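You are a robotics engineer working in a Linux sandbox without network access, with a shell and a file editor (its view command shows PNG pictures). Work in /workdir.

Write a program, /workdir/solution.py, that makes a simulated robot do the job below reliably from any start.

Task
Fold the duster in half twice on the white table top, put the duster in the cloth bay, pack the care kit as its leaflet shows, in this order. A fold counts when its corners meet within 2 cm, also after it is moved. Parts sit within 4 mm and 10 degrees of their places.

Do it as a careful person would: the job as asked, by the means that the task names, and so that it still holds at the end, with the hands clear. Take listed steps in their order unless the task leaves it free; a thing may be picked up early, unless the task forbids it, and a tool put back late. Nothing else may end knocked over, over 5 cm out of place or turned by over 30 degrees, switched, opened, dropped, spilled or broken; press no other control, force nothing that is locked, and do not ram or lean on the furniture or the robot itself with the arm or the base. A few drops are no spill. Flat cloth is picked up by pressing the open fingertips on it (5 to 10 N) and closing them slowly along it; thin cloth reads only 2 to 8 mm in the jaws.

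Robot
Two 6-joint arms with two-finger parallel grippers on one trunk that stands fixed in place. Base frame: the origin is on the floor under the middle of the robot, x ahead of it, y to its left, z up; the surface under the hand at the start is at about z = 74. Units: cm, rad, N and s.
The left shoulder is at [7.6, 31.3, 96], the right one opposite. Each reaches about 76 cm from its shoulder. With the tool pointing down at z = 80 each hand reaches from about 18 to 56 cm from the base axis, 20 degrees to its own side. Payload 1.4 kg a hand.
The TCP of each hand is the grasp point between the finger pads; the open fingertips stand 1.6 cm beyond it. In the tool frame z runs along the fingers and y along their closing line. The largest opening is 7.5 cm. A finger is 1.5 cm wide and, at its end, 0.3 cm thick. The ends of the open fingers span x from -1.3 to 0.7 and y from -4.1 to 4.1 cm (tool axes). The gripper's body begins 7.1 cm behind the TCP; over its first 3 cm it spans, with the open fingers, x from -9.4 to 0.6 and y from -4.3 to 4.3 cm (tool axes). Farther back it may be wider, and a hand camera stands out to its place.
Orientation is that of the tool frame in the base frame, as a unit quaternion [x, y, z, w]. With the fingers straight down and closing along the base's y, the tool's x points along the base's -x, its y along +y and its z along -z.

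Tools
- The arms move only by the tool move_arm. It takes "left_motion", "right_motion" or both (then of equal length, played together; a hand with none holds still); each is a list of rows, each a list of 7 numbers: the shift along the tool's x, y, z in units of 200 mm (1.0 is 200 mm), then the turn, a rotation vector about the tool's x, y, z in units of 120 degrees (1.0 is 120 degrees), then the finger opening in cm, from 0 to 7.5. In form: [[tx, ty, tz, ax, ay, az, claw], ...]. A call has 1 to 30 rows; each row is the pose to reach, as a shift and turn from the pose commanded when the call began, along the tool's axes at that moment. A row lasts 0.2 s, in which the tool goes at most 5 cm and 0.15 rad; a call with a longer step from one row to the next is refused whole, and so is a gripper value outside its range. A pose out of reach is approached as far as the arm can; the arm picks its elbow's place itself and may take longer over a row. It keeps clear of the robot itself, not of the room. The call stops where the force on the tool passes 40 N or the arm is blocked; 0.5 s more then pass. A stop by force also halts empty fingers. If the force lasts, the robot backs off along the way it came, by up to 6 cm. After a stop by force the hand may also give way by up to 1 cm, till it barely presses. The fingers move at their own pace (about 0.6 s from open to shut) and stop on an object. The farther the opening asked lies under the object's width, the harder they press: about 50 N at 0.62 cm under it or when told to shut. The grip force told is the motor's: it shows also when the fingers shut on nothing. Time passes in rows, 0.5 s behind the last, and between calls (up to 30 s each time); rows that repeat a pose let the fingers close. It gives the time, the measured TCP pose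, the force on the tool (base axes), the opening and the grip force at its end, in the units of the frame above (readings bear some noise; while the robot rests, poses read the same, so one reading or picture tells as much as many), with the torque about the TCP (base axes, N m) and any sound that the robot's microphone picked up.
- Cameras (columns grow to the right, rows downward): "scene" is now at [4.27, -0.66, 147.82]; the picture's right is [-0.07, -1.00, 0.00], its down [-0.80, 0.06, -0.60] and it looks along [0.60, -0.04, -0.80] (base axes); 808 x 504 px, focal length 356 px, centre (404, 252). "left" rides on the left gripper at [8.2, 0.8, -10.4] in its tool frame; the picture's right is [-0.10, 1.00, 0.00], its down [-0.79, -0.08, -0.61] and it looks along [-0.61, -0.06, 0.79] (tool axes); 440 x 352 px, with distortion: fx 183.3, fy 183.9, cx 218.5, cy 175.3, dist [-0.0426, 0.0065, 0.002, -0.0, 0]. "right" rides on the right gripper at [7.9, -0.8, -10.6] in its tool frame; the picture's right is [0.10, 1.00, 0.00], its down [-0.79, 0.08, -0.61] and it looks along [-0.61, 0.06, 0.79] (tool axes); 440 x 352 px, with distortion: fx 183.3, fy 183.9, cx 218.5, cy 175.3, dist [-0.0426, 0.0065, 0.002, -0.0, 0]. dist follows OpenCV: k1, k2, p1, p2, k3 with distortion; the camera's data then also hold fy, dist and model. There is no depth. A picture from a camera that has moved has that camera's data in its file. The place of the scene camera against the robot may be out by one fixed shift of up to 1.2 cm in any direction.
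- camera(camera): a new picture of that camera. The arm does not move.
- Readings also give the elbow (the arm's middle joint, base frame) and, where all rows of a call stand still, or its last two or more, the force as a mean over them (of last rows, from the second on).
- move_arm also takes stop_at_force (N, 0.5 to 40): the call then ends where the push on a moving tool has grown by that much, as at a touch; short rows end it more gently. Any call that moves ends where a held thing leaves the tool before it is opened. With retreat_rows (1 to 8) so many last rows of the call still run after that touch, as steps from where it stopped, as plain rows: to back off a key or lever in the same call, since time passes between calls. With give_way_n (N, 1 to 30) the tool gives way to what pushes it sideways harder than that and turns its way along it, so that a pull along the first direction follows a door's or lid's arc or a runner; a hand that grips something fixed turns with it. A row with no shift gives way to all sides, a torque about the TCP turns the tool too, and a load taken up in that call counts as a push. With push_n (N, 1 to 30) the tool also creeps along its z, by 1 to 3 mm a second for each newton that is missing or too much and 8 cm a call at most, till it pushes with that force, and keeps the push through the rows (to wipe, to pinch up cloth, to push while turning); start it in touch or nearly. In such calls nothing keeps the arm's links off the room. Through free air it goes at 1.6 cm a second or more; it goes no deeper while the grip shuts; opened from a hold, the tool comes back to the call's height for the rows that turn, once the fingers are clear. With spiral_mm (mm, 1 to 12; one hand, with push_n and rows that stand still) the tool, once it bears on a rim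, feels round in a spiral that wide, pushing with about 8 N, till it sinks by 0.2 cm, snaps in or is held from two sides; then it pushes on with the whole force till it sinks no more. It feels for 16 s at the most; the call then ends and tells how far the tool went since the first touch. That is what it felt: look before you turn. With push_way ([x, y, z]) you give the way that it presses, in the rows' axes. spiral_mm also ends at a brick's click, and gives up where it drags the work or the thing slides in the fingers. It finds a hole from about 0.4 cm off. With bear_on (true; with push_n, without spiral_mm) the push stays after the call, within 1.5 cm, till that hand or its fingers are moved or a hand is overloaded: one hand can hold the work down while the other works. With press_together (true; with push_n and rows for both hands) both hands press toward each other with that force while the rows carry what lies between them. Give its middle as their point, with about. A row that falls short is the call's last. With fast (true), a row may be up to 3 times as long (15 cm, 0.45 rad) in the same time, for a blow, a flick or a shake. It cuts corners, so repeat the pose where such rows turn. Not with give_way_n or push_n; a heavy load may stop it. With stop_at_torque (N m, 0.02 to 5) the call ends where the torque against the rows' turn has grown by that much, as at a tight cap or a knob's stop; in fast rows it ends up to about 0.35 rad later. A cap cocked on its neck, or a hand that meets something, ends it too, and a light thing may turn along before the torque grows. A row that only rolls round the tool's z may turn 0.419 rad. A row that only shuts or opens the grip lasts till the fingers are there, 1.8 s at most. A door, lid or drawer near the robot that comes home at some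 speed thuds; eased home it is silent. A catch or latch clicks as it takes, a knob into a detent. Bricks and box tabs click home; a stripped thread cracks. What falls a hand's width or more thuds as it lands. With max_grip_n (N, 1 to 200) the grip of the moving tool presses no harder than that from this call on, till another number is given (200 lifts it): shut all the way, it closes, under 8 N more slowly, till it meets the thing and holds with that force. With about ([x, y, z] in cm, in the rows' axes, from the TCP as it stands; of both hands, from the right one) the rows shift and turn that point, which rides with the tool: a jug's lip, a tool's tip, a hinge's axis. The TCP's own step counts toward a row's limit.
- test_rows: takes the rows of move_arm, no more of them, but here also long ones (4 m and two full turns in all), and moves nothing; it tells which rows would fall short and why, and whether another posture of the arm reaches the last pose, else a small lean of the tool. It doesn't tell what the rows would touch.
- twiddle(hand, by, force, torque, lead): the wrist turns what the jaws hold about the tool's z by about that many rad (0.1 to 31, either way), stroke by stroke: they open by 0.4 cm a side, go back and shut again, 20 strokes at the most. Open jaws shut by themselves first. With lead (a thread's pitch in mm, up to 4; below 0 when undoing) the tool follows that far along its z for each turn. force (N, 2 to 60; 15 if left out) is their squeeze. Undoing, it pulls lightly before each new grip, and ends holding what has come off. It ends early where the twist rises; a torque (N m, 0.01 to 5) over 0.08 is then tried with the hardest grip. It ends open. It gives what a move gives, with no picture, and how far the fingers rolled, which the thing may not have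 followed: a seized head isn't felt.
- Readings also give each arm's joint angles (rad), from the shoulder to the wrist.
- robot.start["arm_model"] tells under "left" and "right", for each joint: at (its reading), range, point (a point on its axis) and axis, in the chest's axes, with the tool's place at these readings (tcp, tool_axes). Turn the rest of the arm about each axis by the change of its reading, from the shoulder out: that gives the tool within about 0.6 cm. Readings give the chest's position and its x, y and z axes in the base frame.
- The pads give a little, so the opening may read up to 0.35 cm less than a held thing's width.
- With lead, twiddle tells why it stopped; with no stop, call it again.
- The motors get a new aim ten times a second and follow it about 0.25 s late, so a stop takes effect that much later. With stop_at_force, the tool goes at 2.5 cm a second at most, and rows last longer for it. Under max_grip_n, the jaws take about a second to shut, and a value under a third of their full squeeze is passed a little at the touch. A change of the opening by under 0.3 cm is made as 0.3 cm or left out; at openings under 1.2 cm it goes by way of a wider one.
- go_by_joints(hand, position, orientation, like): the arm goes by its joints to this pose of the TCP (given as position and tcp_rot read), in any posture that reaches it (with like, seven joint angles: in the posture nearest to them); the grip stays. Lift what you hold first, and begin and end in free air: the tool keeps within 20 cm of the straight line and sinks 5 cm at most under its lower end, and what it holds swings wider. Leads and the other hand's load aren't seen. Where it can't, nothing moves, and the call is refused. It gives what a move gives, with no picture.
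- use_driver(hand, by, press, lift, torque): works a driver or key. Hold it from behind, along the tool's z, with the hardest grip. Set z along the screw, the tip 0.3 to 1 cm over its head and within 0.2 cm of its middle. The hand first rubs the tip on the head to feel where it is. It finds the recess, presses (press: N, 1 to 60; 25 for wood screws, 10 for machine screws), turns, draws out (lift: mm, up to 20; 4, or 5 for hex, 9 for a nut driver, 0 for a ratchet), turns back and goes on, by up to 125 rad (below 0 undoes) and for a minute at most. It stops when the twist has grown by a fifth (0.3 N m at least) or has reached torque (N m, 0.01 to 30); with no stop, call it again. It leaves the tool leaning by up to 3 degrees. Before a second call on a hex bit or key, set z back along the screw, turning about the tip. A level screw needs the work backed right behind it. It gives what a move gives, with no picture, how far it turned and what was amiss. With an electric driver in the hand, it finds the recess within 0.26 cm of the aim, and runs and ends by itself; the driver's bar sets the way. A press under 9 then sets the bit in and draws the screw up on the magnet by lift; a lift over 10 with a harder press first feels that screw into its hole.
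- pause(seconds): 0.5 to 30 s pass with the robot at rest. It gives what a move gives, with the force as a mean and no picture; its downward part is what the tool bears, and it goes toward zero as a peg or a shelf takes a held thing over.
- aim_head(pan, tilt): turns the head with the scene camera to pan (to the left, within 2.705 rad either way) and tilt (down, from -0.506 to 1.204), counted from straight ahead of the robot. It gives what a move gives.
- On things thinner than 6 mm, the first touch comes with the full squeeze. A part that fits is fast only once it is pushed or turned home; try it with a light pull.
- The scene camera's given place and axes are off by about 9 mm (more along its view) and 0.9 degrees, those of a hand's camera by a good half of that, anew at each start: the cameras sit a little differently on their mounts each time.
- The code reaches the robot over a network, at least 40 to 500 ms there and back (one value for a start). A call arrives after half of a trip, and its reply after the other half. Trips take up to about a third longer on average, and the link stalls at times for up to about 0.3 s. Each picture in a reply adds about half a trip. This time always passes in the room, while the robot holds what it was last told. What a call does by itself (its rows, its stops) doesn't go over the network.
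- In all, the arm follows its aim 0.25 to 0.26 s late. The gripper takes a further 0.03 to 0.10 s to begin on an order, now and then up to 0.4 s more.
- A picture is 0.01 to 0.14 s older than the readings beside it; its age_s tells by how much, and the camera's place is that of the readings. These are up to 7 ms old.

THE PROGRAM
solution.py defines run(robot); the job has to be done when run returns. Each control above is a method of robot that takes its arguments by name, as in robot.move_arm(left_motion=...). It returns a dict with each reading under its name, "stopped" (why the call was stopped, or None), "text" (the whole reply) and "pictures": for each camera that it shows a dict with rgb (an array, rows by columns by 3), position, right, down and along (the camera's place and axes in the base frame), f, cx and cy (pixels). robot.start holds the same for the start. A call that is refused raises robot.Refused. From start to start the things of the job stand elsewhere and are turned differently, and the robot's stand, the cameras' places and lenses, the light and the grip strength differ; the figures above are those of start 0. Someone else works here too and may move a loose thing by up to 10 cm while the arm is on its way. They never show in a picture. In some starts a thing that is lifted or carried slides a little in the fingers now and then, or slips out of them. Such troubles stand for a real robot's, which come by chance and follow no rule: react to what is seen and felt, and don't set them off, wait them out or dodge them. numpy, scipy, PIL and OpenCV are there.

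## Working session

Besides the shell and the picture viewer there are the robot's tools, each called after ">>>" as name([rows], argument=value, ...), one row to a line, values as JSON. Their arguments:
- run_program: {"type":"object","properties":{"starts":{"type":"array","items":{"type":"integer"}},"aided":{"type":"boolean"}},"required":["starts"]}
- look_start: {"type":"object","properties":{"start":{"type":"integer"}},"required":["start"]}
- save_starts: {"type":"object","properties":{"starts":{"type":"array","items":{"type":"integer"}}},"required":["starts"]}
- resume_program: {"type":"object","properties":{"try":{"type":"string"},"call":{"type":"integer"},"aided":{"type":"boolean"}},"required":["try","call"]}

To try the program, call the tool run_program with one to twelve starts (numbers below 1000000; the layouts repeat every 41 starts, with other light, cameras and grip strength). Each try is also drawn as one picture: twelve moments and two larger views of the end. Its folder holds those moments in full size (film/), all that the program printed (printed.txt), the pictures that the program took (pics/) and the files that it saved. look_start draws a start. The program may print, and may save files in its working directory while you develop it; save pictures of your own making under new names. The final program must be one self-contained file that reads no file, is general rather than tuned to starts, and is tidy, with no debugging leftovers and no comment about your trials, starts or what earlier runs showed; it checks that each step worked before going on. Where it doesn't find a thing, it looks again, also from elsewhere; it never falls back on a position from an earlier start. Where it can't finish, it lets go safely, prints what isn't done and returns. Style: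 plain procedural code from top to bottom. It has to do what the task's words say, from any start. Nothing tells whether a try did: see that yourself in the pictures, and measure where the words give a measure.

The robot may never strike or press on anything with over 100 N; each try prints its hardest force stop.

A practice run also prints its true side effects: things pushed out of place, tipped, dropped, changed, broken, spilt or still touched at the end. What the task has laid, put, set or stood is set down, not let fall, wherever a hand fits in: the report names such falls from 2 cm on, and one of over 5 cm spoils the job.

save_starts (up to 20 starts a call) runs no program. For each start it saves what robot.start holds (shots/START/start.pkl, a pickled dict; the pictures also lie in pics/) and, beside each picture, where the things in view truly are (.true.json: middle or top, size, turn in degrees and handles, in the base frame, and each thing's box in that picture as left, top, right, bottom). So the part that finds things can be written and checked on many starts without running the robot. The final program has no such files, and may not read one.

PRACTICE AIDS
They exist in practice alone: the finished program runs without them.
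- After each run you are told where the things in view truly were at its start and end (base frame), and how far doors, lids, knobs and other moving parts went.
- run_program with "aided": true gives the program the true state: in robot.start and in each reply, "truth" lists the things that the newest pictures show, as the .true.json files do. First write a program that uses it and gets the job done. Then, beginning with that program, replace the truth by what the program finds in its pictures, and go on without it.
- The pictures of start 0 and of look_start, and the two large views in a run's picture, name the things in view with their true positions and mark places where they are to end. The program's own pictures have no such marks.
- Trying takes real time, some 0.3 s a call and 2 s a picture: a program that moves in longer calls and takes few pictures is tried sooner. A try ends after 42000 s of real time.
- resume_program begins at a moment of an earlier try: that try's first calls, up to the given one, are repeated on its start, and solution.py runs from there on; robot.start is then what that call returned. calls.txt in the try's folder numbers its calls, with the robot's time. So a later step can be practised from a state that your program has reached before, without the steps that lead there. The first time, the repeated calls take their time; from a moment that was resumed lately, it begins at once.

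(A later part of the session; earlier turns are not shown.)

View /tmp/m.png

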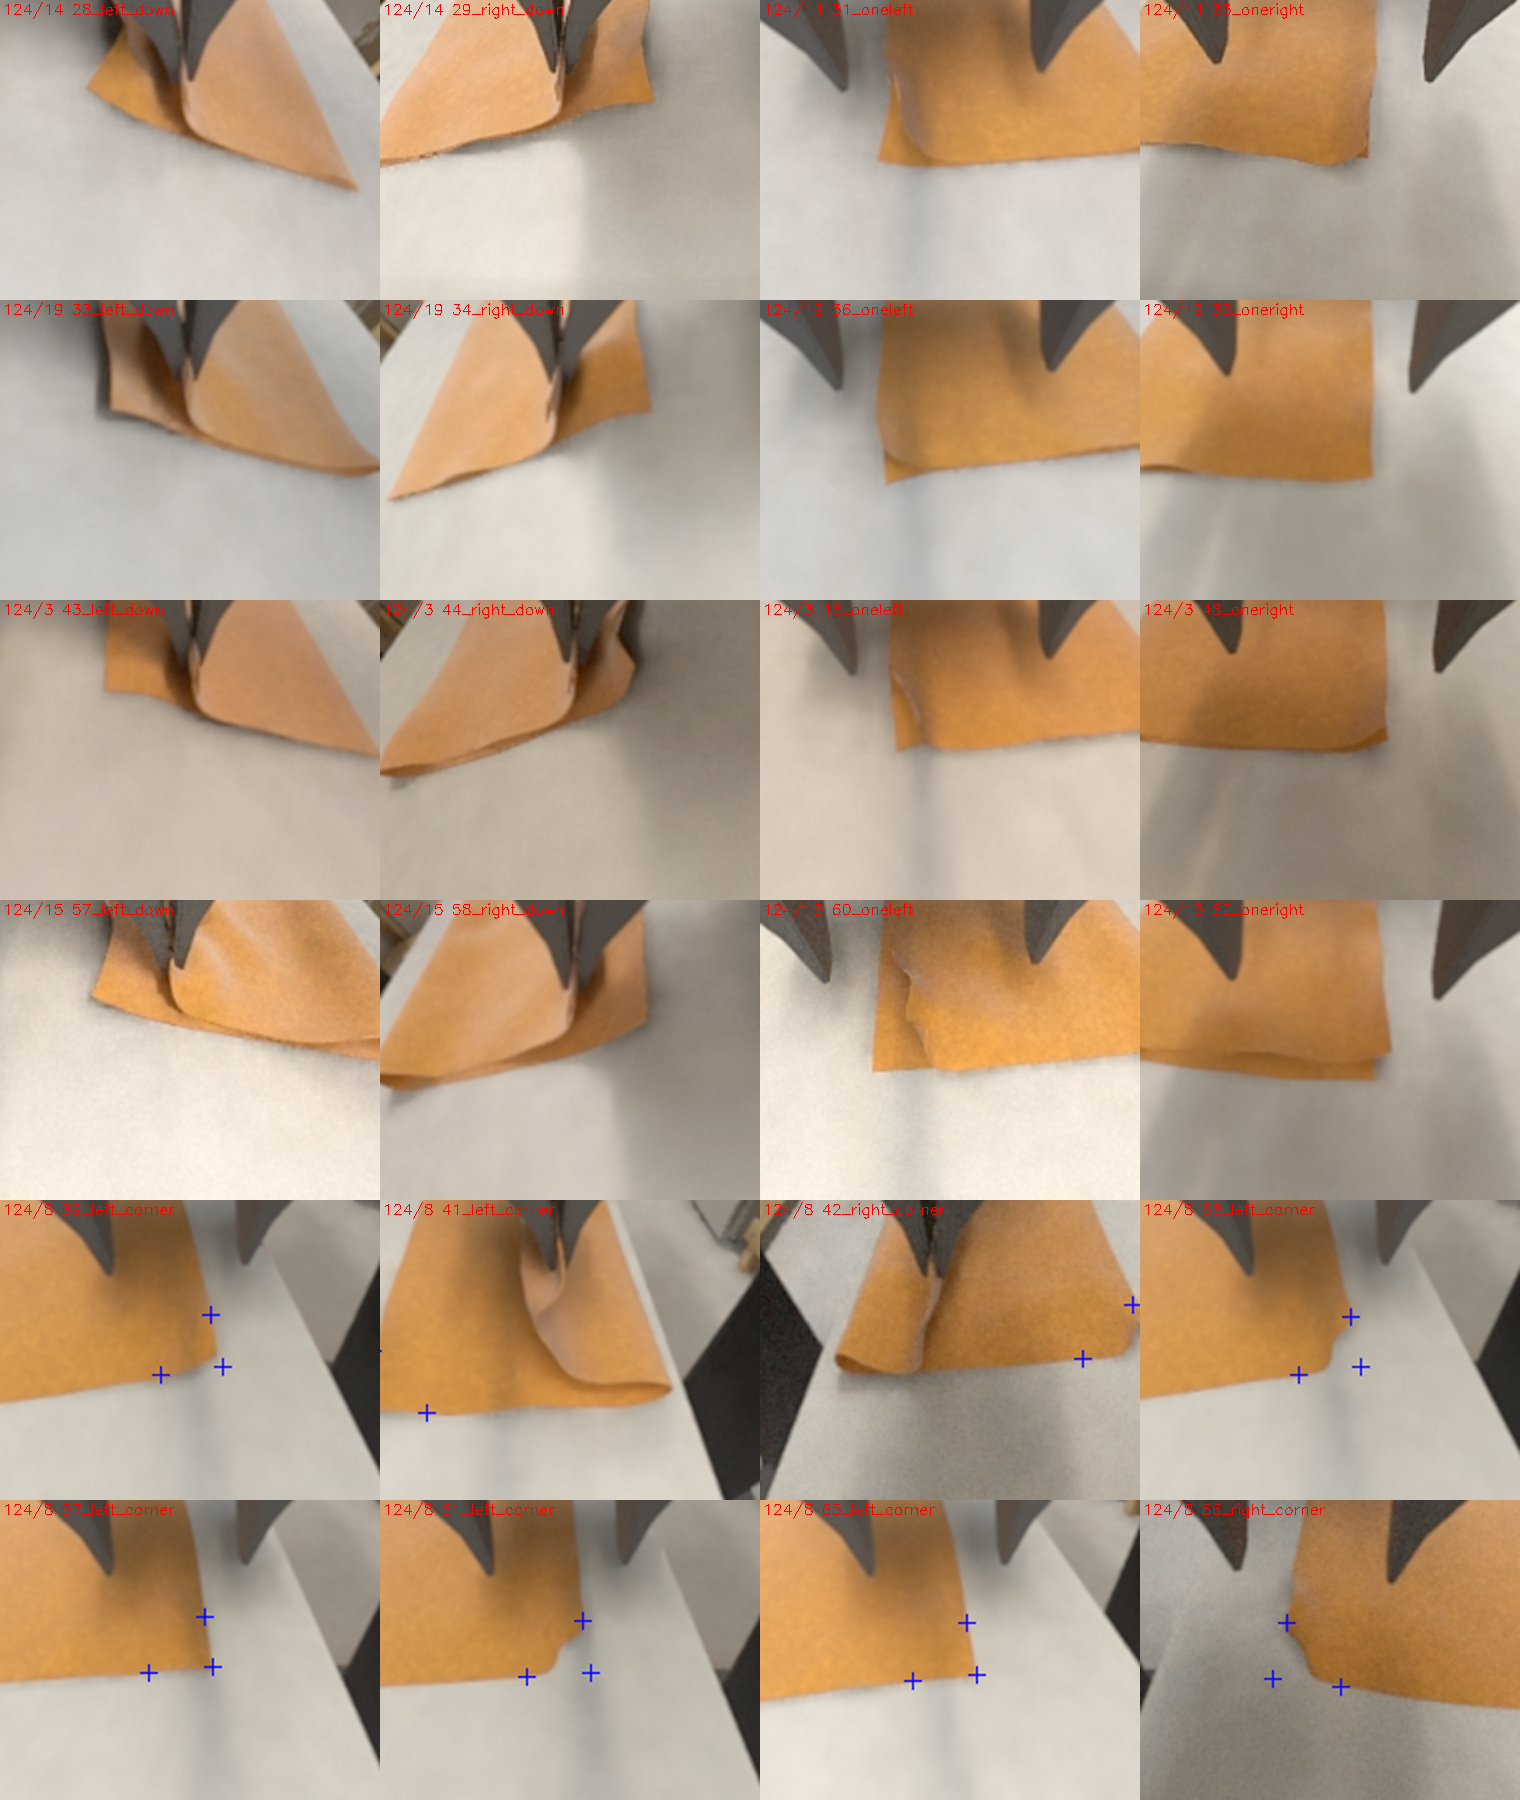

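```bash
cd /workdir/dev; ls -la; cat mk.sh; wc -l a_core.py b_cal.py c_see.py d_parts.py e_cloth.py m0.py l0.py e9.py
```

```text
total 1060
drwxr-xr-x 2 agent agent  4096 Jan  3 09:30 .
drwxr-xr-x 8 agent agent  4096 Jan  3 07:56 ..
-rw-r--r-- 1 agent agent 15570 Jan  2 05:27 a_core.py
-rw-r--r-- 1 agent agent 15510 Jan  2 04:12 a_core_v7.py
-rw-r--r-- 1 agent agent  8430 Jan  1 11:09 b_cal.py
-rw-r--r-- 1 agent agent 17088 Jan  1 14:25 c_see.py
-rw-r--r-- 1 agent agent  1830 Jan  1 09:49 cl0.py
-rw-r--r-- 1 agent agent  7289 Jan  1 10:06 cl1.py
-rw-r--r-- 1 agent agent  5766 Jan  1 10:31 cl2.py
-rw-r--r-- 1 agent agent  6121 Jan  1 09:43 core0.py
-rw-r--r-- 1 agent agent  9940 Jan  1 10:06 core1.py
-rw-r--r-- 1 agent agent   635 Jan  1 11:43 crop.py
-rw-r--r-- 1 agent agent 33578 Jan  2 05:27 d_parts.py
-rw-r--r-- 1 agent agent  1572 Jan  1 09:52 dbg0.py
-rw-r--r-- 1 agent agent  1835 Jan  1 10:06 dbg1.py
-rw-r--r-- 1 agent agent  2353 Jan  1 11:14 dbg2.py
-rw-r--r-- 1 agent agent  4526 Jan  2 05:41 dbg3.py
-rw-r--r-- 1 agent agent  2440 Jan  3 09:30 dbg4.py
-rw-r--r-- 1 agent agent   403 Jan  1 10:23 dz.py
-rw-r--r-- 1 agent agent  1808 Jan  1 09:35 e1.py
-rw-r--r-- 1 agent agent   737 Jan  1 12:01 e10.py
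-rw-r--r-- 1 agent agent  1110 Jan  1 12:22 e11.py
-rw-r--r-- 1 agent agent   753 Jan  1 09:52 e2.py
-rw-r--r-- 1 agent agent   400 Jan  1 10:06 e3.py
-rw-r--r-- 1 agent agent   488 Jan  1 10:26 e4.py
-rw-r--r-- 1 agent agent  1550 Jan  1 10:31 e5.py
-rw-r--r-- 1 agent agent  1147 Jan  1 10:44 e6.py
-rw-r--r-- 1 agent agent  1967 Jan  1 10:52 e7.py
-rw-r--r-- 1 agent agent   891 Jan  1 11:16 e8.py
-rw-r--r-- 1 agent agent   967 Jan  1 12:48 e9.py
-rw-r--r-- 1 agent agent 41860 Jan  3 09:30 e_cloth.py
-rw-r--r-- 1 agent agent 15022 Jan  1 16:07 e_cloth_old.py
-rw-r--r-- 1 agent agent 45107 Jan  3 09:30 e_cloth_v10.py
-rw-r--r-- 1 agent agent 26093 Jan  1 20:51 e_cloth_v2.py
-rw-r--r-- 1 agent agent 21894 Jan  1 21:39 e_cloth_v3.py
-rw-r--r-- 1 agent agent 32207 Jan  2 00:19 e_cloth_v4.py
-rw-r--r-- 1 agent agent 38626 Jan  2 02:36 e_cloth_v5.py
-rw-r--r-- 1 agent agent 41064 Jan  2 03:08 e_cloth_v6.py
-rw-r--r-- 1 agent agent 41093 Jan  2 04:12 e_cloth_v7.py
-rw-r--r-- 1 agent agent 41924 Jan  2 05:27 e_cloth_v8.py
-rw-r--r-- 1 agent agent 44356 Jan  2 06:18 e_cloth_v9.py
-rw-r--r-- 1 agent agent   498 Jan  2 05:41 ed.py
-rw-r--r-- 1 agent agent  2101 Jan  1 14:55 f1.py
-rw-r--r-- 1 agent agent  2053 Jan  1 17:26 f2.py
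-rw-r--r-- 1 agent agent   342 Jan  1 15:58 g0.py
-rw-r--r-- 1 agent agent  1327 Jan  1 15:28 g1.py
-rw-r--r-- 1 agent agent   926 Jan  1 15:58 g2.py
-rw-r--r-- 1 agent agent  1044 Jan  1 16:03 g3.py
-rw-r--r-- 1 agent agent   271 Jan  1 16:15 g4.py
-rw-r--r-- 1 agent agent  2882 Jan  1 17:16 g5.py
-rw-r--r-- 1 agent agent  8194 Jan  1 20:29 h0.py
-rw-r--r-- 1 agent agent   535 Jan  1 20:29 h1.py
-rw-r--r-- 1 agent agent   363 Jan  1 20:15 h2.py
-rw-r--r-- 1 agent agent   217 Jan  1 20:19 h3.py
-rw-r--r-- 1 agent agent   152 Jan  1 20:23 h4.py
-rw-r--r-- 1 agent agent  3009 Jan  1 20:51 i0.py
-rw-r--r-- 1 agent agent   800 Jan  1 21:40 j0.py
-rw-r--r-- 1 agent agent    96 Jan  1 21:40 j1.py
-rw-r--r-- 1 agent agent  2787 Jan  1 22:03 j2.py
-rw-r--r-- 1 agent agent   800 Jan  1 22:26 j3.py
-rw-r--r-- 1 agent agent   375 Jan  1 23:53 j4.py
-rw-r--r-- 1 agent agent   848 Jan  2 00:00 j5.py
-rw-r--r-- 1 agent agent  2237 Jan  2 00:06 j6.py
-rw-r--r-- 1 agent agent  1686 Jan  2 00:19 j7.py
-rw-r--r-- 1 agent agent    81 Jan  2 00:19 j8.py
-rw-r--r-- 1 agent agent  2669 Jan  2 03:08 j9.py
-rw-r--r-- 1 agent agent  1469 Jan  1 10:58 k1.py
-rw-r--r-- 1 agent agent  1153 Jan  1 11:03 k10.py
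-rw-r--r-- 1 agent agent  1709 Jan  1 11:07 k11.py
-rw-r--r-- 1 agent agent  1483 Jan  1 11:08 k12.py
-rw-r--r-- 1 agent agent  3834 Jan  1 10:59 k2.py
-rw-r--r-- 1 agent agent  1034 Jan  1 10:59 k3.py
-rw-r--r-- 1 agent agent   812 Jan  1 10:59 k4.py
-rw-r--r-- 1 agent agent  1806 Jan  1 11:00 k5.py
-rw-r--r-- 1 agent agent  2001 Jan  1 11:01 k6.py
-rw-r--r-- 1 agent agent  2256 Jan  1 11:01 k7.py
-rw-r--r-- 1 agent agent  1886 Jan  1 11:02 k8.py
-rw-r--r-- 1 agent agent  3130 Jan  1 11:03 k9.py
-rw-r--r-- 1 agent agent   385 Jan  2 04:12 l0.py
-rw-r--r-- 1 agent agent  1695 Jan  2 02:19 l1.py
-rwxr-xr-x 1 agent agent   286 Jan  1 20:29 last.sh
-rwxr-xr-x 1 agent agent   223 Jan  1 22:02 lg.sh
-rw-r--r-- 1 agent agent  2184 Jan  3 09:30 m0.py
-rw-r--r-- 1 agent agent   363 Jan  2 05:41 m1.py
-rw-r--r-- 1 agent agent   566 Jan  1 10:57 m16.py
-rw-r--r-- 1 agent agent   838 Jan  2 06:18 m2.py
-rw-r--r-- 1 agent agent   670 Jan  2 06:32 m3.py
-rwxr-xr-x 1 agent agent   273 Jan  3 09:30 mk.sh
-rw-r--r-- 1 agent agent   758 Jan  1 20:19 mm.py
-rw-r--r-- 1 agent agent  2754 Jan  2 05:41 mock.py
-rw-r--r-- 1 agent agent   879 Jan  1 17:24 multi.py
-rw-r--r-- 1 agent agent  4321 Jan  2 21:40 n1.py
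-rw-r--r-- 1 agent agent  1637 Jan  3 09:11 n10.py
-rw-r--r-- 1 agent agent  2527 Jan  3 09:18 n11.py
-rw-r--r-- 1 agent agent  3924 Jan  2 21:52 n2.py
-rw-r--r-- 1 agent agent  2399 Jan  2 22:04 n3.py
-rw-r--r-- 1 agent agent  2794 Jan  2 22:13 n4.py
-rw-r--r-- 1 agent agent  4199 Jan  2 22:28 n5.py
-rw-r--r-- 1 agent agent  2817 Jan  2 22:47 n6.py
-rw-r--r-- 1 agent agent  3052 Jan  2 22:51 n7.py
-rw-r--r-- 1 agent agent  1942 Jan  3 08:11 n8.py
-rw-r--r-- 1 agent agent  1569 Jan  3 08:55 n9.py
-rw-r--r-- 1 agent agent   980 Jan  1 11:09 p1.py
-rw-r--r-- 1 agent agent   691 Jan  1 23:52 p10.py
-rw-r--r-- 1 agent agent  1100 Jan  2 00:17 p11.py
-rw-r--r-- 1 agent agent  1073 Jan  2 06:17 p12.py
-rw-r--r-- 1 agent agent  2766 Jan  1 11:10 p2.py
-rw-r--r-- 1 agent agent  1231 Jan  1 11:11 p3.py
-rw-r--r-- 1 agent agent   739 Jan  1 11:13 p4.py
-rw-r--r-- 1 agent agent   819 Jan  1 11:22 p5.py
-rw-r--r-- 1 agent agent  1261 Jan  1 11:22 p6.py
-rw-r--r-- 1 agent agent  1467 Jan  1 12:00 p7.py
-rw-r--r-- 1 agent agent   757 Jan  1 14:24 p8.py
-rw-r--r-- 1 agent agent   653 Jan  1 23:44 p9.py
-rw-r--r-- 1 agent agent  1387 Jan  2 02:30 q0.py
-rw-r--r-- 1 agent agent   777 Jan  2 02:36 q1.py
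-rw-r--r-- 1 agent agent  1098 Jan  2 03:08 q2.py
-rwxr-xr-x 1 agent agent   322 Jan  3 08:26 r.sh
-rw-r--r-- 1 agent agent  1321 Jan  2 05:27 s2.py
-rw-r--r-- 1 agent agent  1358 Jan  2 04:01 s3.py
-rw-r--r-- 1 agent agent  1158 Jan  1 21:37 sel.py
-rw-r--r-- 1 agent agent  1020 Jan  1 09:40 show.py
-rw-r--r-- 1 agent agent  1027 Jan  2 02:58 st.py
-rwxr-xr-x 1 agent agent   343 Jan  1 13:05 sum.sh
-rw-r--r-- 1 agent agent   716 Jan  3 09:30 t10.py
-rw-r--r-- 1 agent agent   751 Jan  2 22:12 t11.py
-rw-r--r-- 1 agent agent   594 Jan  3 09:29 t12.py
-rw-r--r-- 1 agent agent  1094 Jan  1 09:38 t2.py
-rw-r--r-- 1 agent agent  3752 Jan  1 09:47 t3.py
-rw-r--r-- 1 agent agent  1876 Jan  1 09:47 t4.py
-rw-r--r-- 1 agent agent  1053 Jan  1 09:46 t5.py
-rw-r--r-- 1 agent agent  2437 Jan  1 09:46 t6.py
-rw-r--r-- 1 agent agent  1232 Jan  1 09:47 t7.py
-rw-r--r-- 1 agent agent  1311 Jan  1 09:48 t8.py
-rw-r--r-- 1 agent agent   722 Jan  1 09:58 t9.py
-rw-r--r-- 1 agent agent   264 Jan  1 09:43 t_ik.py
-rw-r--r-- 1 agent agent  1291 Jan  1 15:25 tops.py
-rw-r--r-- 1 agent agent  2127 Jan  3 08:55 u0.py
-rw-r--r-- 1 agent agent  1715 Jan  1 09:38 vis0.py
-rw-r--r-- 1 agent agent   662 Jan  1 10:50 zoom.py
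-rw-r--r-- 1 agent agent   809 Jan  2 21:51 zz.py
#!/bin/bash
cd /workdir/dev; cat a_core.py b_cal.py c_see.py d_parts.py e_cloth.py dbg2.py dbg3.py dbg4.py "$@" > ../solution.py; python3 -m pyflakes ../solution.py 2>/dev/null | grep -v redefinition | head; python3 -c "import ast;ast.parse(open('../solution.py').read())"
   399 a_core.py
   155 b_cal.py
   304 c_see.py
   668 d_parts.py
   789 e_cloth.py
    40 m0.py
    13 l0.py
    29 e9.py
  2397 total
```

```bash
cd /workdir/dev; cat e_cloth.py | sed -n 1,420p
```

```text
# ---------------------------------------------------------------- seeing the duster

CLOTH = 28.8
CLOTH_Z = TABLE_Z + 0.15
SPACING = 0.25


def cloth_mask(view, pale=False):
    """Which pixels show the orange duster. Seen at a flat angle it is pale; against the caddy's card it must not be."""
    view = leaving_out(view, [placed(PARTS[name]["edges"][0], pose) for name, pose in S["parts"].items()])
    caddy = np.vstack([placed(CADDY["edges"][0] * [1, 1, up], S["caddy"]) for up in (0, 1)])
    off_caddy = leaving_out(view, [caddy])["free"] > 0
    red, yellow, _ = np.moveaxis(cv2.GaussianBlur(view["tones"], (0, 0), 0.6), -1, 0)
    core = (red > 0.26) & (red < 0.72) & (yellow > np.where(off_caddy, 0.3 if pale else 0.52, 0.6))
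    core = cv2.dilate(cv2.morphologyEx(np.uint8(core), cv2.MORPH_OPEN, np.ones((2, 2))), np.ones((5, 5)))
    return core * (red + yellow > np.where(off_caddy, 0.45 if pale else 0.55, 0.9)) * view["free"]


def cloth_outline(view, middle, reach, z=CLOTH_Z):
    """The duster's outline on the level z within reach of middle, anticlockwise in even steps; or None."""
    steps = np.arange(-reach, reach, 0.125)
    places = np.stack(np.broadcast_arrays(middle[0] + steps, middle[1] + steps[:, None], z), -1)
    on_table = (np.abs(places[..., :2] - S["table"]) < TABLE_HALF + 2).all(-1)
    covered = sample(np.float32(cloth_mask(view)), project(view, places), 0) * on_table
    contours = cv2.findContours(np.uint8(cv2.GaussianBlur(covered, (0, 0), 1.0) > 0.45), cv2.RETR_EXTERNAL,
                                cv2.CHAIN_APPROX_NONE)[0]
    largest = max(contours, key=cv2.contourArea, default=None)
    if largest is None or cv2.contourArea(largest) < 12 * 64:
        return None
    points = places[largest[:, 0, 1], largest[:, 0, 0], :2]
    points = points if cv2.contourArea(largest, oriented=True) > 0 else points[::-1]
    points = sum(np.roll(points, shift, 0) for shift in (-1, 0, 1)) / 3
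    way = np.append(0, np.cumsum(np.linalg.norm(np.diff(points, axis=0), axis=1)))
    return np.stack([np.interp(np.arange(0, way[-1], SPACING), way, column) for column in points.T], 1)


def area_of(outline):
    return cv2.contourArea(np.float32(outline))


def see_cloth(tag=""):
    """The duster's outline from the head; if it does not show there, from the hands that are free."""
    view = look("scene")
    outline = cloth_outline(view, S["zone"] + [14, 0], 45)
    top(tag, view, outline)  # DEV
    for hand in SIDE:
        if outline is None and not any(map(has_cloth, SIDE)):
            views = overviews(at(S["zone"] + [8, 20 * SIDE[hand]], TABLE_Z), hand)
            outlines = [cloth_outline(view, S["zone"] + [14, 0], 45) for view in views]
            outline = max((one for one in outlines if one is not None), key=area_of, default=None)
    if outline is None:
        raise Failed("the duster is not to be found")
    return outline


def line_of(points):
    """The line through these points: a point on it, its direction, and their mean distance from it."""
    _, sizes, axes = np.linalg.svd(points - points.mean(0), full_matrices=False)
    return points.mean(0), axes[0] * np.sign(axes[0] @ (points[-1] - points[0])), sizes[1] / math.sqrt(len(points))


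def leg_of(outline, corner, way, first, last):
    """The outline between two distances from a corner, anticlockwise (way 1) or clockwise."""
    return outline[(corner["index"] + int(way) * np.arange(round(first / SPACING), round(last / SPACING))) % len(outline)]


def corner_at(outline, index, first, last):
    """The corner at this point of the outline, judged by its legs between two distances from there: its tip, the way
    into the cloth, and a flaw below 1 if it is square. Legs that begin farther off pass over a dog-ear."""
    corner = {"index": index, "tip": outline[index], "legs": last}
    (a, along_a, rough_a), (b, along_b, rough_b) = (line_of(leg_of(outline, corner, way, first, last)) for way in (1, -1))
    angle = wrap(angle_of(along_b) - angle_of(along_a))
    corner["inward"] = heading(angle_of(along_a) + angle % (2 * math.pi) / 2)
    if not 0.6 < angle < 2.5:
        return dict(corner, flaw=9.0)
    crossing = a + along_a * np.linalg.solve(np.column_stack([along_a, -along_b]), b - a)[0]
    blunt = max(0.0, norm(crossing - corner["tip"]) - first + 0.55)
    flaw = norm([(angle - math.pi / 2) / 0.5, max(rough_a, rough_b) / 0.25, blunt / 0.9, 0.6 * (first > 1)])
    return dict(corner, tip=corner["tip"] + (crossing - corner["tip"]) * (flaw < 1) * (1.0 if first > 1 else 0.5), flaw=flaw)


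def corners_of(outline):
    """The corners at all points where the outline sticks out."""
    ahead, behind = np.roll(outline, -8, 0) - outline, outline - np.roll(outline, 8, 0)
    bend = np.arctan2(behind[:, 0] * ahead[:, 1] - behind[:, 1] * ahead[:, 0], (ahead * behind).sum(1))
    sharpest = np.max([np.roll(bend, shift) for shift in range(-7, 8)], 0)
    return [min(corner_at(outline, i, 0.75, 4.75), corner_at(outline, i, 2.75, 7.0), key=lambda corner: corner["flaw"])
            for i in np.nonzero((bend == sharpest) & (bend > 0.6))[0]]


def corner_in(view, corner, reach, z=CLOTH_Z):
    """Fits a right angle to the duster in a close picture, within reach of this corner. Gives it, or None."""
    legs = corner.get("legs", 4.75)
    steps = np.arange(-reach - legs - 1.5, reach + legs + 1.5, 0.1)
    pixels = project(view, np.stack(np.broadcast_arrays(corner["tip"][0] + steps, corner["tip"][1] + steps[:, None], z), -1))
    free = sample(view["free"], pixels, 0)
    inside = cv2.GaussianBlur((2 * sample(np.float32(cloth_mask(view, True)), pixels, 0) - 1) * free, (0, 0), 2.0)
    shifts, best = grid((-reach, -reach), (reach, reach), 0.1), (0.55, None)
    lengths, depths = np.repeat(np.linspace(0.18, 0.95, 13) * legs, 6), np.tile(np.linspace(-0.75, 0.75, 6), 13)
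    for turn in np.linspace(-8, 8, 13) / legs ** 2:
        a, b = (heading(angle_of(corner["inward"]) + turn + side * math.pi / 4) for side in (1, -1))
        probes = np.vstack([np.outer(lengths, a) + np.outer(depths, b), np.outer(lengths, b) + np.outer(depths, a)])
        scores = (sample(inside, (shifts[:, None] + probes - steps[0]) / 0.1) * np.tile(np.sign(depths), 2)).mean(1)
        scores -= 0.02 * np.linalg.norm(shifts, axis=1) + 0.05 * abs(turn)
        if scores.max() > best[0]:
            shift = shifts[scores.argmax()]
            blunt = sample(inside, (shift + np.array([[0.45, 0.45], [0.8, 0.4], [0.4, 0.8]]) @ [a, b] - steps[0]) / 0.1).mean() < 0
            best = (scores.max(), dict(corner, tip=corner["tip"] + shift, inward=unit(a + b), blunt=blunt))
    found = best[1] or corner  # DEV
    keep(view, view["name"] + "_corner", [at(found["tip"] + 3 * k * heading(angle_of(found["inward"]) + s * math.pi / 4), z) for k in (0, 1) for s in (1, -1)])  # DEV
    print("corner", view["name"], "%.2f" % best[0], corner["tip"], found["tip"] - corner["tip"], "%.2f" % wrap(angle_of(found["inward"]) - angle_of(corner["inward"])), near_corner(found["tip"]), "BLUNT" * int(found.get("blunt", 0)))  # DEV
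    return best[1]


def rectangle_of(outline):
    """The rectangle round an outline: its middle, its long side's heading (ahead or to the right), length and width."""
    middle, sizes, angle = cv2.minAreaRect(np.float32(outline))
    angle = wrap(math.radians(angle + 90 * (sizes[1] > sizes[0])) + math.pi / 4, math.pi) - math.pi / 4
    return np.array(middle), angle, max(sizes), min(sizes)


def openness(outline):
    return area_of(outline) / CLOTH ** 2


# ---------------------------------------------------------------- holding the duster

# A scoop has one fingertip on the table this far outside an edge, and the other on the cloth this far inside it:
# deep to take the edge doubled, or shallow to take it flat.
OUTSIDE, DEEP, SHALLOW = 1.2, 4.0, 2.4
# The hands face each other over the edge that they hold, this far in from its corners.
INSET = 2.4
# Held by a hem, the duster hangs this long. One layer reads less than TWO_LAYERS between the fingers.
HANGS, TWO_LAYERS = 25.8, 0.26
# Laying an end down, the fingers trail by this angle and stop this far short of its place.
TRAIL, HELD = 0.65, 2.6
# The hands keep an edge taut by drawing this much apart.
TAUT = 0.6


class LostHold(Exception):
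    """The duster is not in the fingers as it should be."""


def has_cloth(hand):
    return S["grip"][hand] < 0.5 and gap(hand) > max(0.07, S["grip"][hand] + 0.03)


def tip_of(hand):
    return placed(TIP, S["pose"][hand])


def between_hands():
    return (tip_of("left") - tip_of("right"))[:2]


def holding(hand, spot, height, R, towards=None):
    """The pose with the fingertips at this height over spot, leaning outwards as far as the reach needs."""
    tip = at(spot, S["felt table"][hand] + height)
    axis = at(left_of(heading(bearing(hand, spot)) if towards is None else towards), 0)
    for lean in np.arange(0, 1.2, 0.025):
        leant = rot(-lean * axis) @ R
        if margin(hand, tip - leant @ TIP, leant, slice(1, 4)) > 0.1:
            break
    return tip - leant @ TIP, leant


def pitch_for(span):
    """How far two hands that face each other lean apart, with their fingertips this far from each other."""
    return max(0.22, 1.12 - 0.045 * span)


def facing(end, ahead, span, stations):
    """The ways of both hands, facing each other across a line that runs ahead to end, through stations: how far
    short of that end, how high, and how much the fingers trail."""
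    along = left_of(ahead)
    return {hand: [holding(hand, end + side * span / 2 * along - short * ahead, height,
                           rot(at(along * sum(trail), 0)) @ tool(angle_of(-side * along), pitch_for(span)), ahead)
                   for short, height, *trail in stations] for hand, side in SIDE.items()}


def abreast(stations, span):
    """The same over the zone, through stations (how far from its near end, how high)."""
    return facing(S["zone"], heading(0), span, [(-x, height) for x, height in stations])


def in_caddy_frame(spots):
    return (spots - S["caddy"][0][:2]) @ S["caddy"][1][:2, :2]


def level_at(spot):
    """How high over the table the duster rests at this spot."""
    x, y = in_caddy_frame(spot)
    if abs(x) > CADDY_HALF[0] or abs(y) > CADDY_HALF[1]:
        return 0.0
    return FLOOR_Z if x > BAY_X - BAY_HALF else FOAM_Z


def cloth_obstacles():
    """What a hand has to keep off when it reaches for the duster, which may lie on the caddy or in its bay."""
    things = obstacles(("duster", "caddy", "bay"))
    pieces = [(-11, 0, 6.35, 11, FOAM_Z - 0.6)] + [(BAY_X + 10.8 * x, 10.8 * y, 0.5 + 10.5 * abs(y), 0.5 + 10.5 * abs(x), RIM_Z)
                                                   for x, y in ((1, 0), (-1, 0), (0, 1), (0, -1))]
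    for k, (x, y, half_x, half_y, height) in enumerate(pieces):
        things[k] = (chain(S["caddy"], (np.array([x, y, 0]), np.eye(3))), np.array([half_x, half_y, height]), False)
    return things


def pinching(hand, spot, yaws, pitch):
    """The first pose with both fingertips on spot, closing across one of yaws and clear of everything; or None."""
    things = cloth_obstacles()
    for yaw in yaws:
        for lean in sorted(pitch + np.arange(-0.7, 0.6, 0.1), key=lambda lean: abs(lean - pitch - 0.01)):
            R = tool(yaw, lean)
            pose = (at(spot, TABLE_Z + level_at(spot) + 0.7 * abs(math.sin(lean))) - R @ TIP, R)
            if -0.55 < lean < 0.75 and min(margin(hand, *raised(pose, up)) for up in (0, 5)) > 0.08 and \
                    clearance(placed(hand_points(5.5), raised(pose, 0.3)), things) > 0.6 and has_room(hand, pose):
                return pose
    return None


def hold_at(hand, spot, yaws, pitch, corner=None):
    """A plan for a pinch, or None if the hand cannot get there. The hand's camera will aim it by the corner."""
    pose = pinching(hand, spot, yaws, pitch)
    return pose and {"pose": pose, "spot": spot, "yaws": np.array(yaws), "pitch": pitch, "corner": corner}


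def corner_hold(hand, corner, way, pitch, inset, inside):
    """The plan for pinching the edge that leaves a corner anticlockwise (way 1) or clockwise: inset along that edge,
    and with the fingers' middle this far inside it."""
    along, inward = (heading(angle_of(corner["inward"]) + turn * way) for turn in (-math.pi / 4, math.pi / 4))
    spot = corner["tip"] + along * inset + inward * inside
    return hold_at(hand, spot, angle_of(along) + np.array([0, 0.25, -0.25]), pitch, corner)


def inside_for(top_only):
    """How far inside an edge the fingers close: both on the cloth they take its top layer, else they scoop it up."""
    return 3.1 if top_only else (DEEP - OUTSIDE) / 2


def fit_together(holds):
    """Whether both hands can take their holds, and the poses a little higher, without meeting each other."""
    if not all(holds.values()):
        return False
    poses = {hand: holds[hand]["pose"] for hand in SIDE}
    clouds = [placed(hand_points(5.5), pose) for pose in poses.values()]
    nearer = 0.5 * unit(poses["right"][0] - poses["left"][0]) - [0, 1.2, 0]
    ways = {hand: [(poses[hand][0] + nearer * side * inward + UP * up, poses[hand][1])
                   for inward, up in ((-6, 14), (1, 14), (1, 9), (1, 5), (1, 0.5))] for hand, side in SIDE.items()}
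    return cKDTree(clouds[0]).query(clouds[1])[0].min() > 2.5 and accepted(ways)


def approach(goals):
    """Takes the empty hands over everything to these poses; one after the other if they meet on the way."""
    ways = {hand: way_over(hand, goal) for hand, goal in goals.items()}
    if not travel({hand: way[:1] * (max(map(len, ways.values())) - len(way)) + way for hand, way in ways.items()}):
        withdraw([hand for hand in SIDE if not has_cloth(hand)])
        if not all(go_over(hand, goal) for hand, goal in sorted(goals.items(), key=lambda pair: -pair[1][0][0])):
            raise LostHold


def press(frames, force, **options):
    """Runs the rows with the fingertips pressed on what lies under them."""
    down = np.mean([R.T @ -UP for _, R, _ in frames[0].values()], 0)
    return play(frames, push_n=force, push_way=[float(v) for v in unit(down)], **options)


def give_of(hand, pose):
    """How far a pressed arm gives: outwards, and along its fingers."""
    return 0.018 * (pose[0] - BASE[hand])[:2] + 1.3 * pose[1][:2, 2]


def bear_evenly(poses, opening, force):
    """Presses the open fingertips down at these poses and rolls the hands till both tips bear alike."""
    shifts = {hand: -give_of(hand, pose) for hand, pose in poses.items()}
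    turns = {hand: at(0.025 * left_of(heading(bearing(hand, p))), 0) for hand, (p, R) in poses.items()}
    gains, levers = {hand: 0.02 for hand in poses}, {hand: 0.0 for hand in poses}
    for rows in (7, 3, 3, 3, 3, 3):
        press([{hand: (S["aim"][hand][0] + at(shifts[hand] * share, -0.04 * (k + 1)),
                       rot(turns[hand] * share) @ S["aim"][hand][1], opening) for hand in poses}
               for k, share in enumerate(np.linspace(0, 1, rows) if rows > 3 else np.ones(rows))], force)
        bearing_well = []
        for hand, pose in poses.items():
            axis = unit(np.cross(pose[1][:, 1], UP))
            twist, load = axis @ S["last"][hand + "_wrist_torque"], S["last"][hand + "_ft_force"][2]
            lever = np.clip(100 * twist / max(load, 3.0) / (opening / 2), -1, 1)
            gains[hand] *= 0.55 if lever * levers[hand] < -0.1 else 1.0
            shifts[hand], turns[hand] = 0.5 * (placed(TIP, pose) - tip_of(hand))[:2], gains[hand] * lever * axis
            levers[hand] = lever
            bearing_well.append(abs(lever) < 0.45 and load > 0.7 * force)
            print("   bear", hand, "%.2f" % lever, load, -2 * shifts[hand])  # DEV
        if all(bearing_well):
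            break
    for hand, pose in poses.items():
        S["felt table"][hand] = TABLE_Z + np.clip((tip_of(hand) - placed(TIP, pose))[2] - 0.1, -0.7, 0.7)


def pinch(holds, opening, force):
    """Pinches up the cloth as planned and lifts it a little."""
    poses = {hand: hold["pose"] for hand, hold in holds.items()}
    if not play(rows_through([{hand: (*raised(pose, up), opening) for hand, pose in poses.items()} for up in (3.0, 1.2, 0.8)], 3.0)):
        raise LostHold
    behind = {hand: np.clip(S["aim"][hand][0] - S["pose"][hand][0], -0.8, 0.8) for hand in poses}
    play([{hand: (p + behind[hand] * [1, 1, 0.5] + UP * 0.5, R, opening) for hand, (p, R) in poses.items()}] * 2)
    bear_evenly(poses, opening, force)
    down = {hand: tip_of(hand) - placed(TIP, pose) for hand, pose in poses.items()}  # DEV
    for _ in range(3):
        opening = min(opening, max(map(gap, poses)))
        openings = [opening, *np.arange(opening - 0.4, 0.5, -0.4), 0.0, 0.0]
        if press([{hand: (*raised(S["aim"][hand], -0.04 * (k + 1)), now) for hand in poses}
                  for k, now in enumerate(openings)], force):
            break
    S["grip"].update({hand: 0.0 for hand in poses})
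    print("   shut", [(gap(hand), S["last"][hand + "_gripper_force"]) for hand in poses])  # DEV
    got = {hand: tip_of(hand) - placed(TIP, pose) for hand, pose in poses.items()}  # DEV
    play(rows_through([{hand: (*raised(S["aim"][hand], 4.0), 0.0) for hand in poses}] * 2, 2.0))
    resync(*poses)
    for hand in poses: print("   pinch", hand, placed(TIP, poses[hand])[:2], "down", down[hand], "got", got[hand], "gap", gap(hand), S["last"][hand + "_gripper_force"], near_corner(tip_of(hand)[:2]))  # DEV


def aimed(hand, hold, layers):
    """The same plan after a look with the hand's camera; None if the duster is no longer there, or its corner is
    not found where several layers are to be taken."""
    view, corner, spot = look(hand), hold["corner"], hold["spot"]
    z = CLOTH_Z + 0.1 * (layers - 1) + level_at(spot)
    seen = corner and corner_in(view, corner, 2.5, z)
    if seen is None:
        pixels = project(view, np.column_stack([grid(spot - 3.5, spot + 3.5, 0.5), np.full(225, z)]))
        covered = sample(np.float32(cloth_mask(view, True)), pixels, 0).sum()
        return hold if covered >= 0.15 * sample(view["free"], pixels, 0).sum() and layers == 1 else None
    turn = wrap(angle_of(seen["inward"]) - angle_of(corner["inward"]))
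    R = rot([0, 0, turn])[:2, :2]
    return hold_at(hand, seen["tip"] + R @ (spot - corner["tip"]), hold["yaws"] + turn, hold["pitch"], seen)


def hovering(hold):
    """The pose over a hold from which the hand's camera also sees its corner."""
    p, R = hold["pose"]
    return p + at(0.3 * (hold["corner"]["tip"] - hold["spot"]) if hold["corner"] else (0, 0), 5.0), R


def take_up(holds, opening=DEEP + OUTSIDE, force=6, layers=1):
    """The hands go to their holds and pinch up the duster; one that gets nothing tries again. Gives the holds taken."""
    S["grip"].update({hand: opening for hand in holds})
    approach({hand: hovering(hold) for hand, hold in holds.items()})
    hands = list(holds)
    for _ in range(3):
        holds = dict(holds, **{hand: aimed(hand, holds[hand], layers) for hand in hands})
        if not all(holds.values()):
            break
        pinch({hand: holds[hand] for hand in hands}, opening, force)
        hands = [hand for hand in holds if not has_cloth(hand)]
        if not hands:
            return holds
        opening += 0.6 * (layers == 1)
        play([{hand: (*hovering(holds[hand]), opening) for hand in hands}] * 3)
    raise LostHold


def carry_cloth(ways, step=3.0):
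    """Takes the hands that hold the duster along their ways. After a stop they go on if they still hold it."""
    frames = rows_through(frames_along(ways, step))
    for _ in range(4):
        if play(frames) or not all(map(has_cloth, ways)):
            break
        nearest = np.argmin([sum(norm(frame[hand][0] - S["pose"][hand][0]) for hand in ways) for frame in frames])
        frames = frames[min(nearest + 2, len(frames) - 1):]
    if not all(has_cloth(hand) and norm(way[-1][0] - S["pose"][hand][0]) < 8 for hand, way in ways.items()):
        raise LostHold


def let_go(*hands, wide=3.0):
    """Opens the fingers close over the table and lifts them off the cloth."""
    play([{hand: (*raised(S["aim"][hand], 0.05 * k), wide * min(k, 5) / 5) for hand in hands} for k in range(1, 7)])
    travel({hand: [raised(S["aim"][hand], 7.0)] for hand in hands}, step=2.5)


def withdraw(hands=tuple(SIDE)):
    """Takes the hands up and apart, then out of the head's view."""
    ways = {}
    for hand in hands:
        p, R = S["aim"][hand]
        if abs(p[1]) < 40:
            away = p + [max(0.0, 28 - p[0]), 8 * SIDE[hand], 7 * (p[2] < 92)]
            ways[hand] = [(away, wrist_pose(hand, away, wrist_angles(hand, p, R)))]
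    if ways:
        travel(ways)
    park(*hands)


def trailing_way(hand):
    """A way that lifts the duster off the table and draws it across the zone, so that its farthest corner trails."""
    side, here = SIDE[hand], tip_of(hand)[:2]
    first, last = S["zone"] + [7, -16 * side], S["zone"] + [12, 18 * side]
    way = [(here, 8 + 2 * level_at(here)), (0.6 * here + 0.4 * (S["zone"] + [12, 0]), 28), (first + [2, 6 * side], 39), (first, 39),
           (0.9 * first + 0.1 * last, 34), (0.1 * first + 0.9 * last, 4), (last, 2)]
    return [holding(hand, spot, height, tool(-0.7 * side, 0.3)) for spot, height in way]


def lay_aside():
    """After a mishap: lays down in the zone what a hand still holds, and takes the hands away."""
    resync(*SIDE)
    holders = [hand for hand in SIDE if has_cloth(hand)]
    high = any(tip_of(hand)[2] > TABLE_Z + 8 for hand in holders)
    if len(holders) == 2 and high:
        travel(abreast([(2, 20), (20, 2)], max(11.0, norm(between_hands()) - 1)))
    empty = [hand for hand in SIDE if hand not in holders]
    S["grip"].update({hand: 3.0 for hand in empty})
    withdraw(empty)
    if len(holders) == 1 and high:
        travel({holders[0]: trailing_way(holders[0])})
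    if holders:
        travel({hand: [raised(S["aim"][hand], min(0.0, TABLE_Z + level_at(tip_of(hand)[:2]) + 2 - tip_of(hand)[2]))]
                for hand in holders})
        let_go(*holders)
    withdraw()
```

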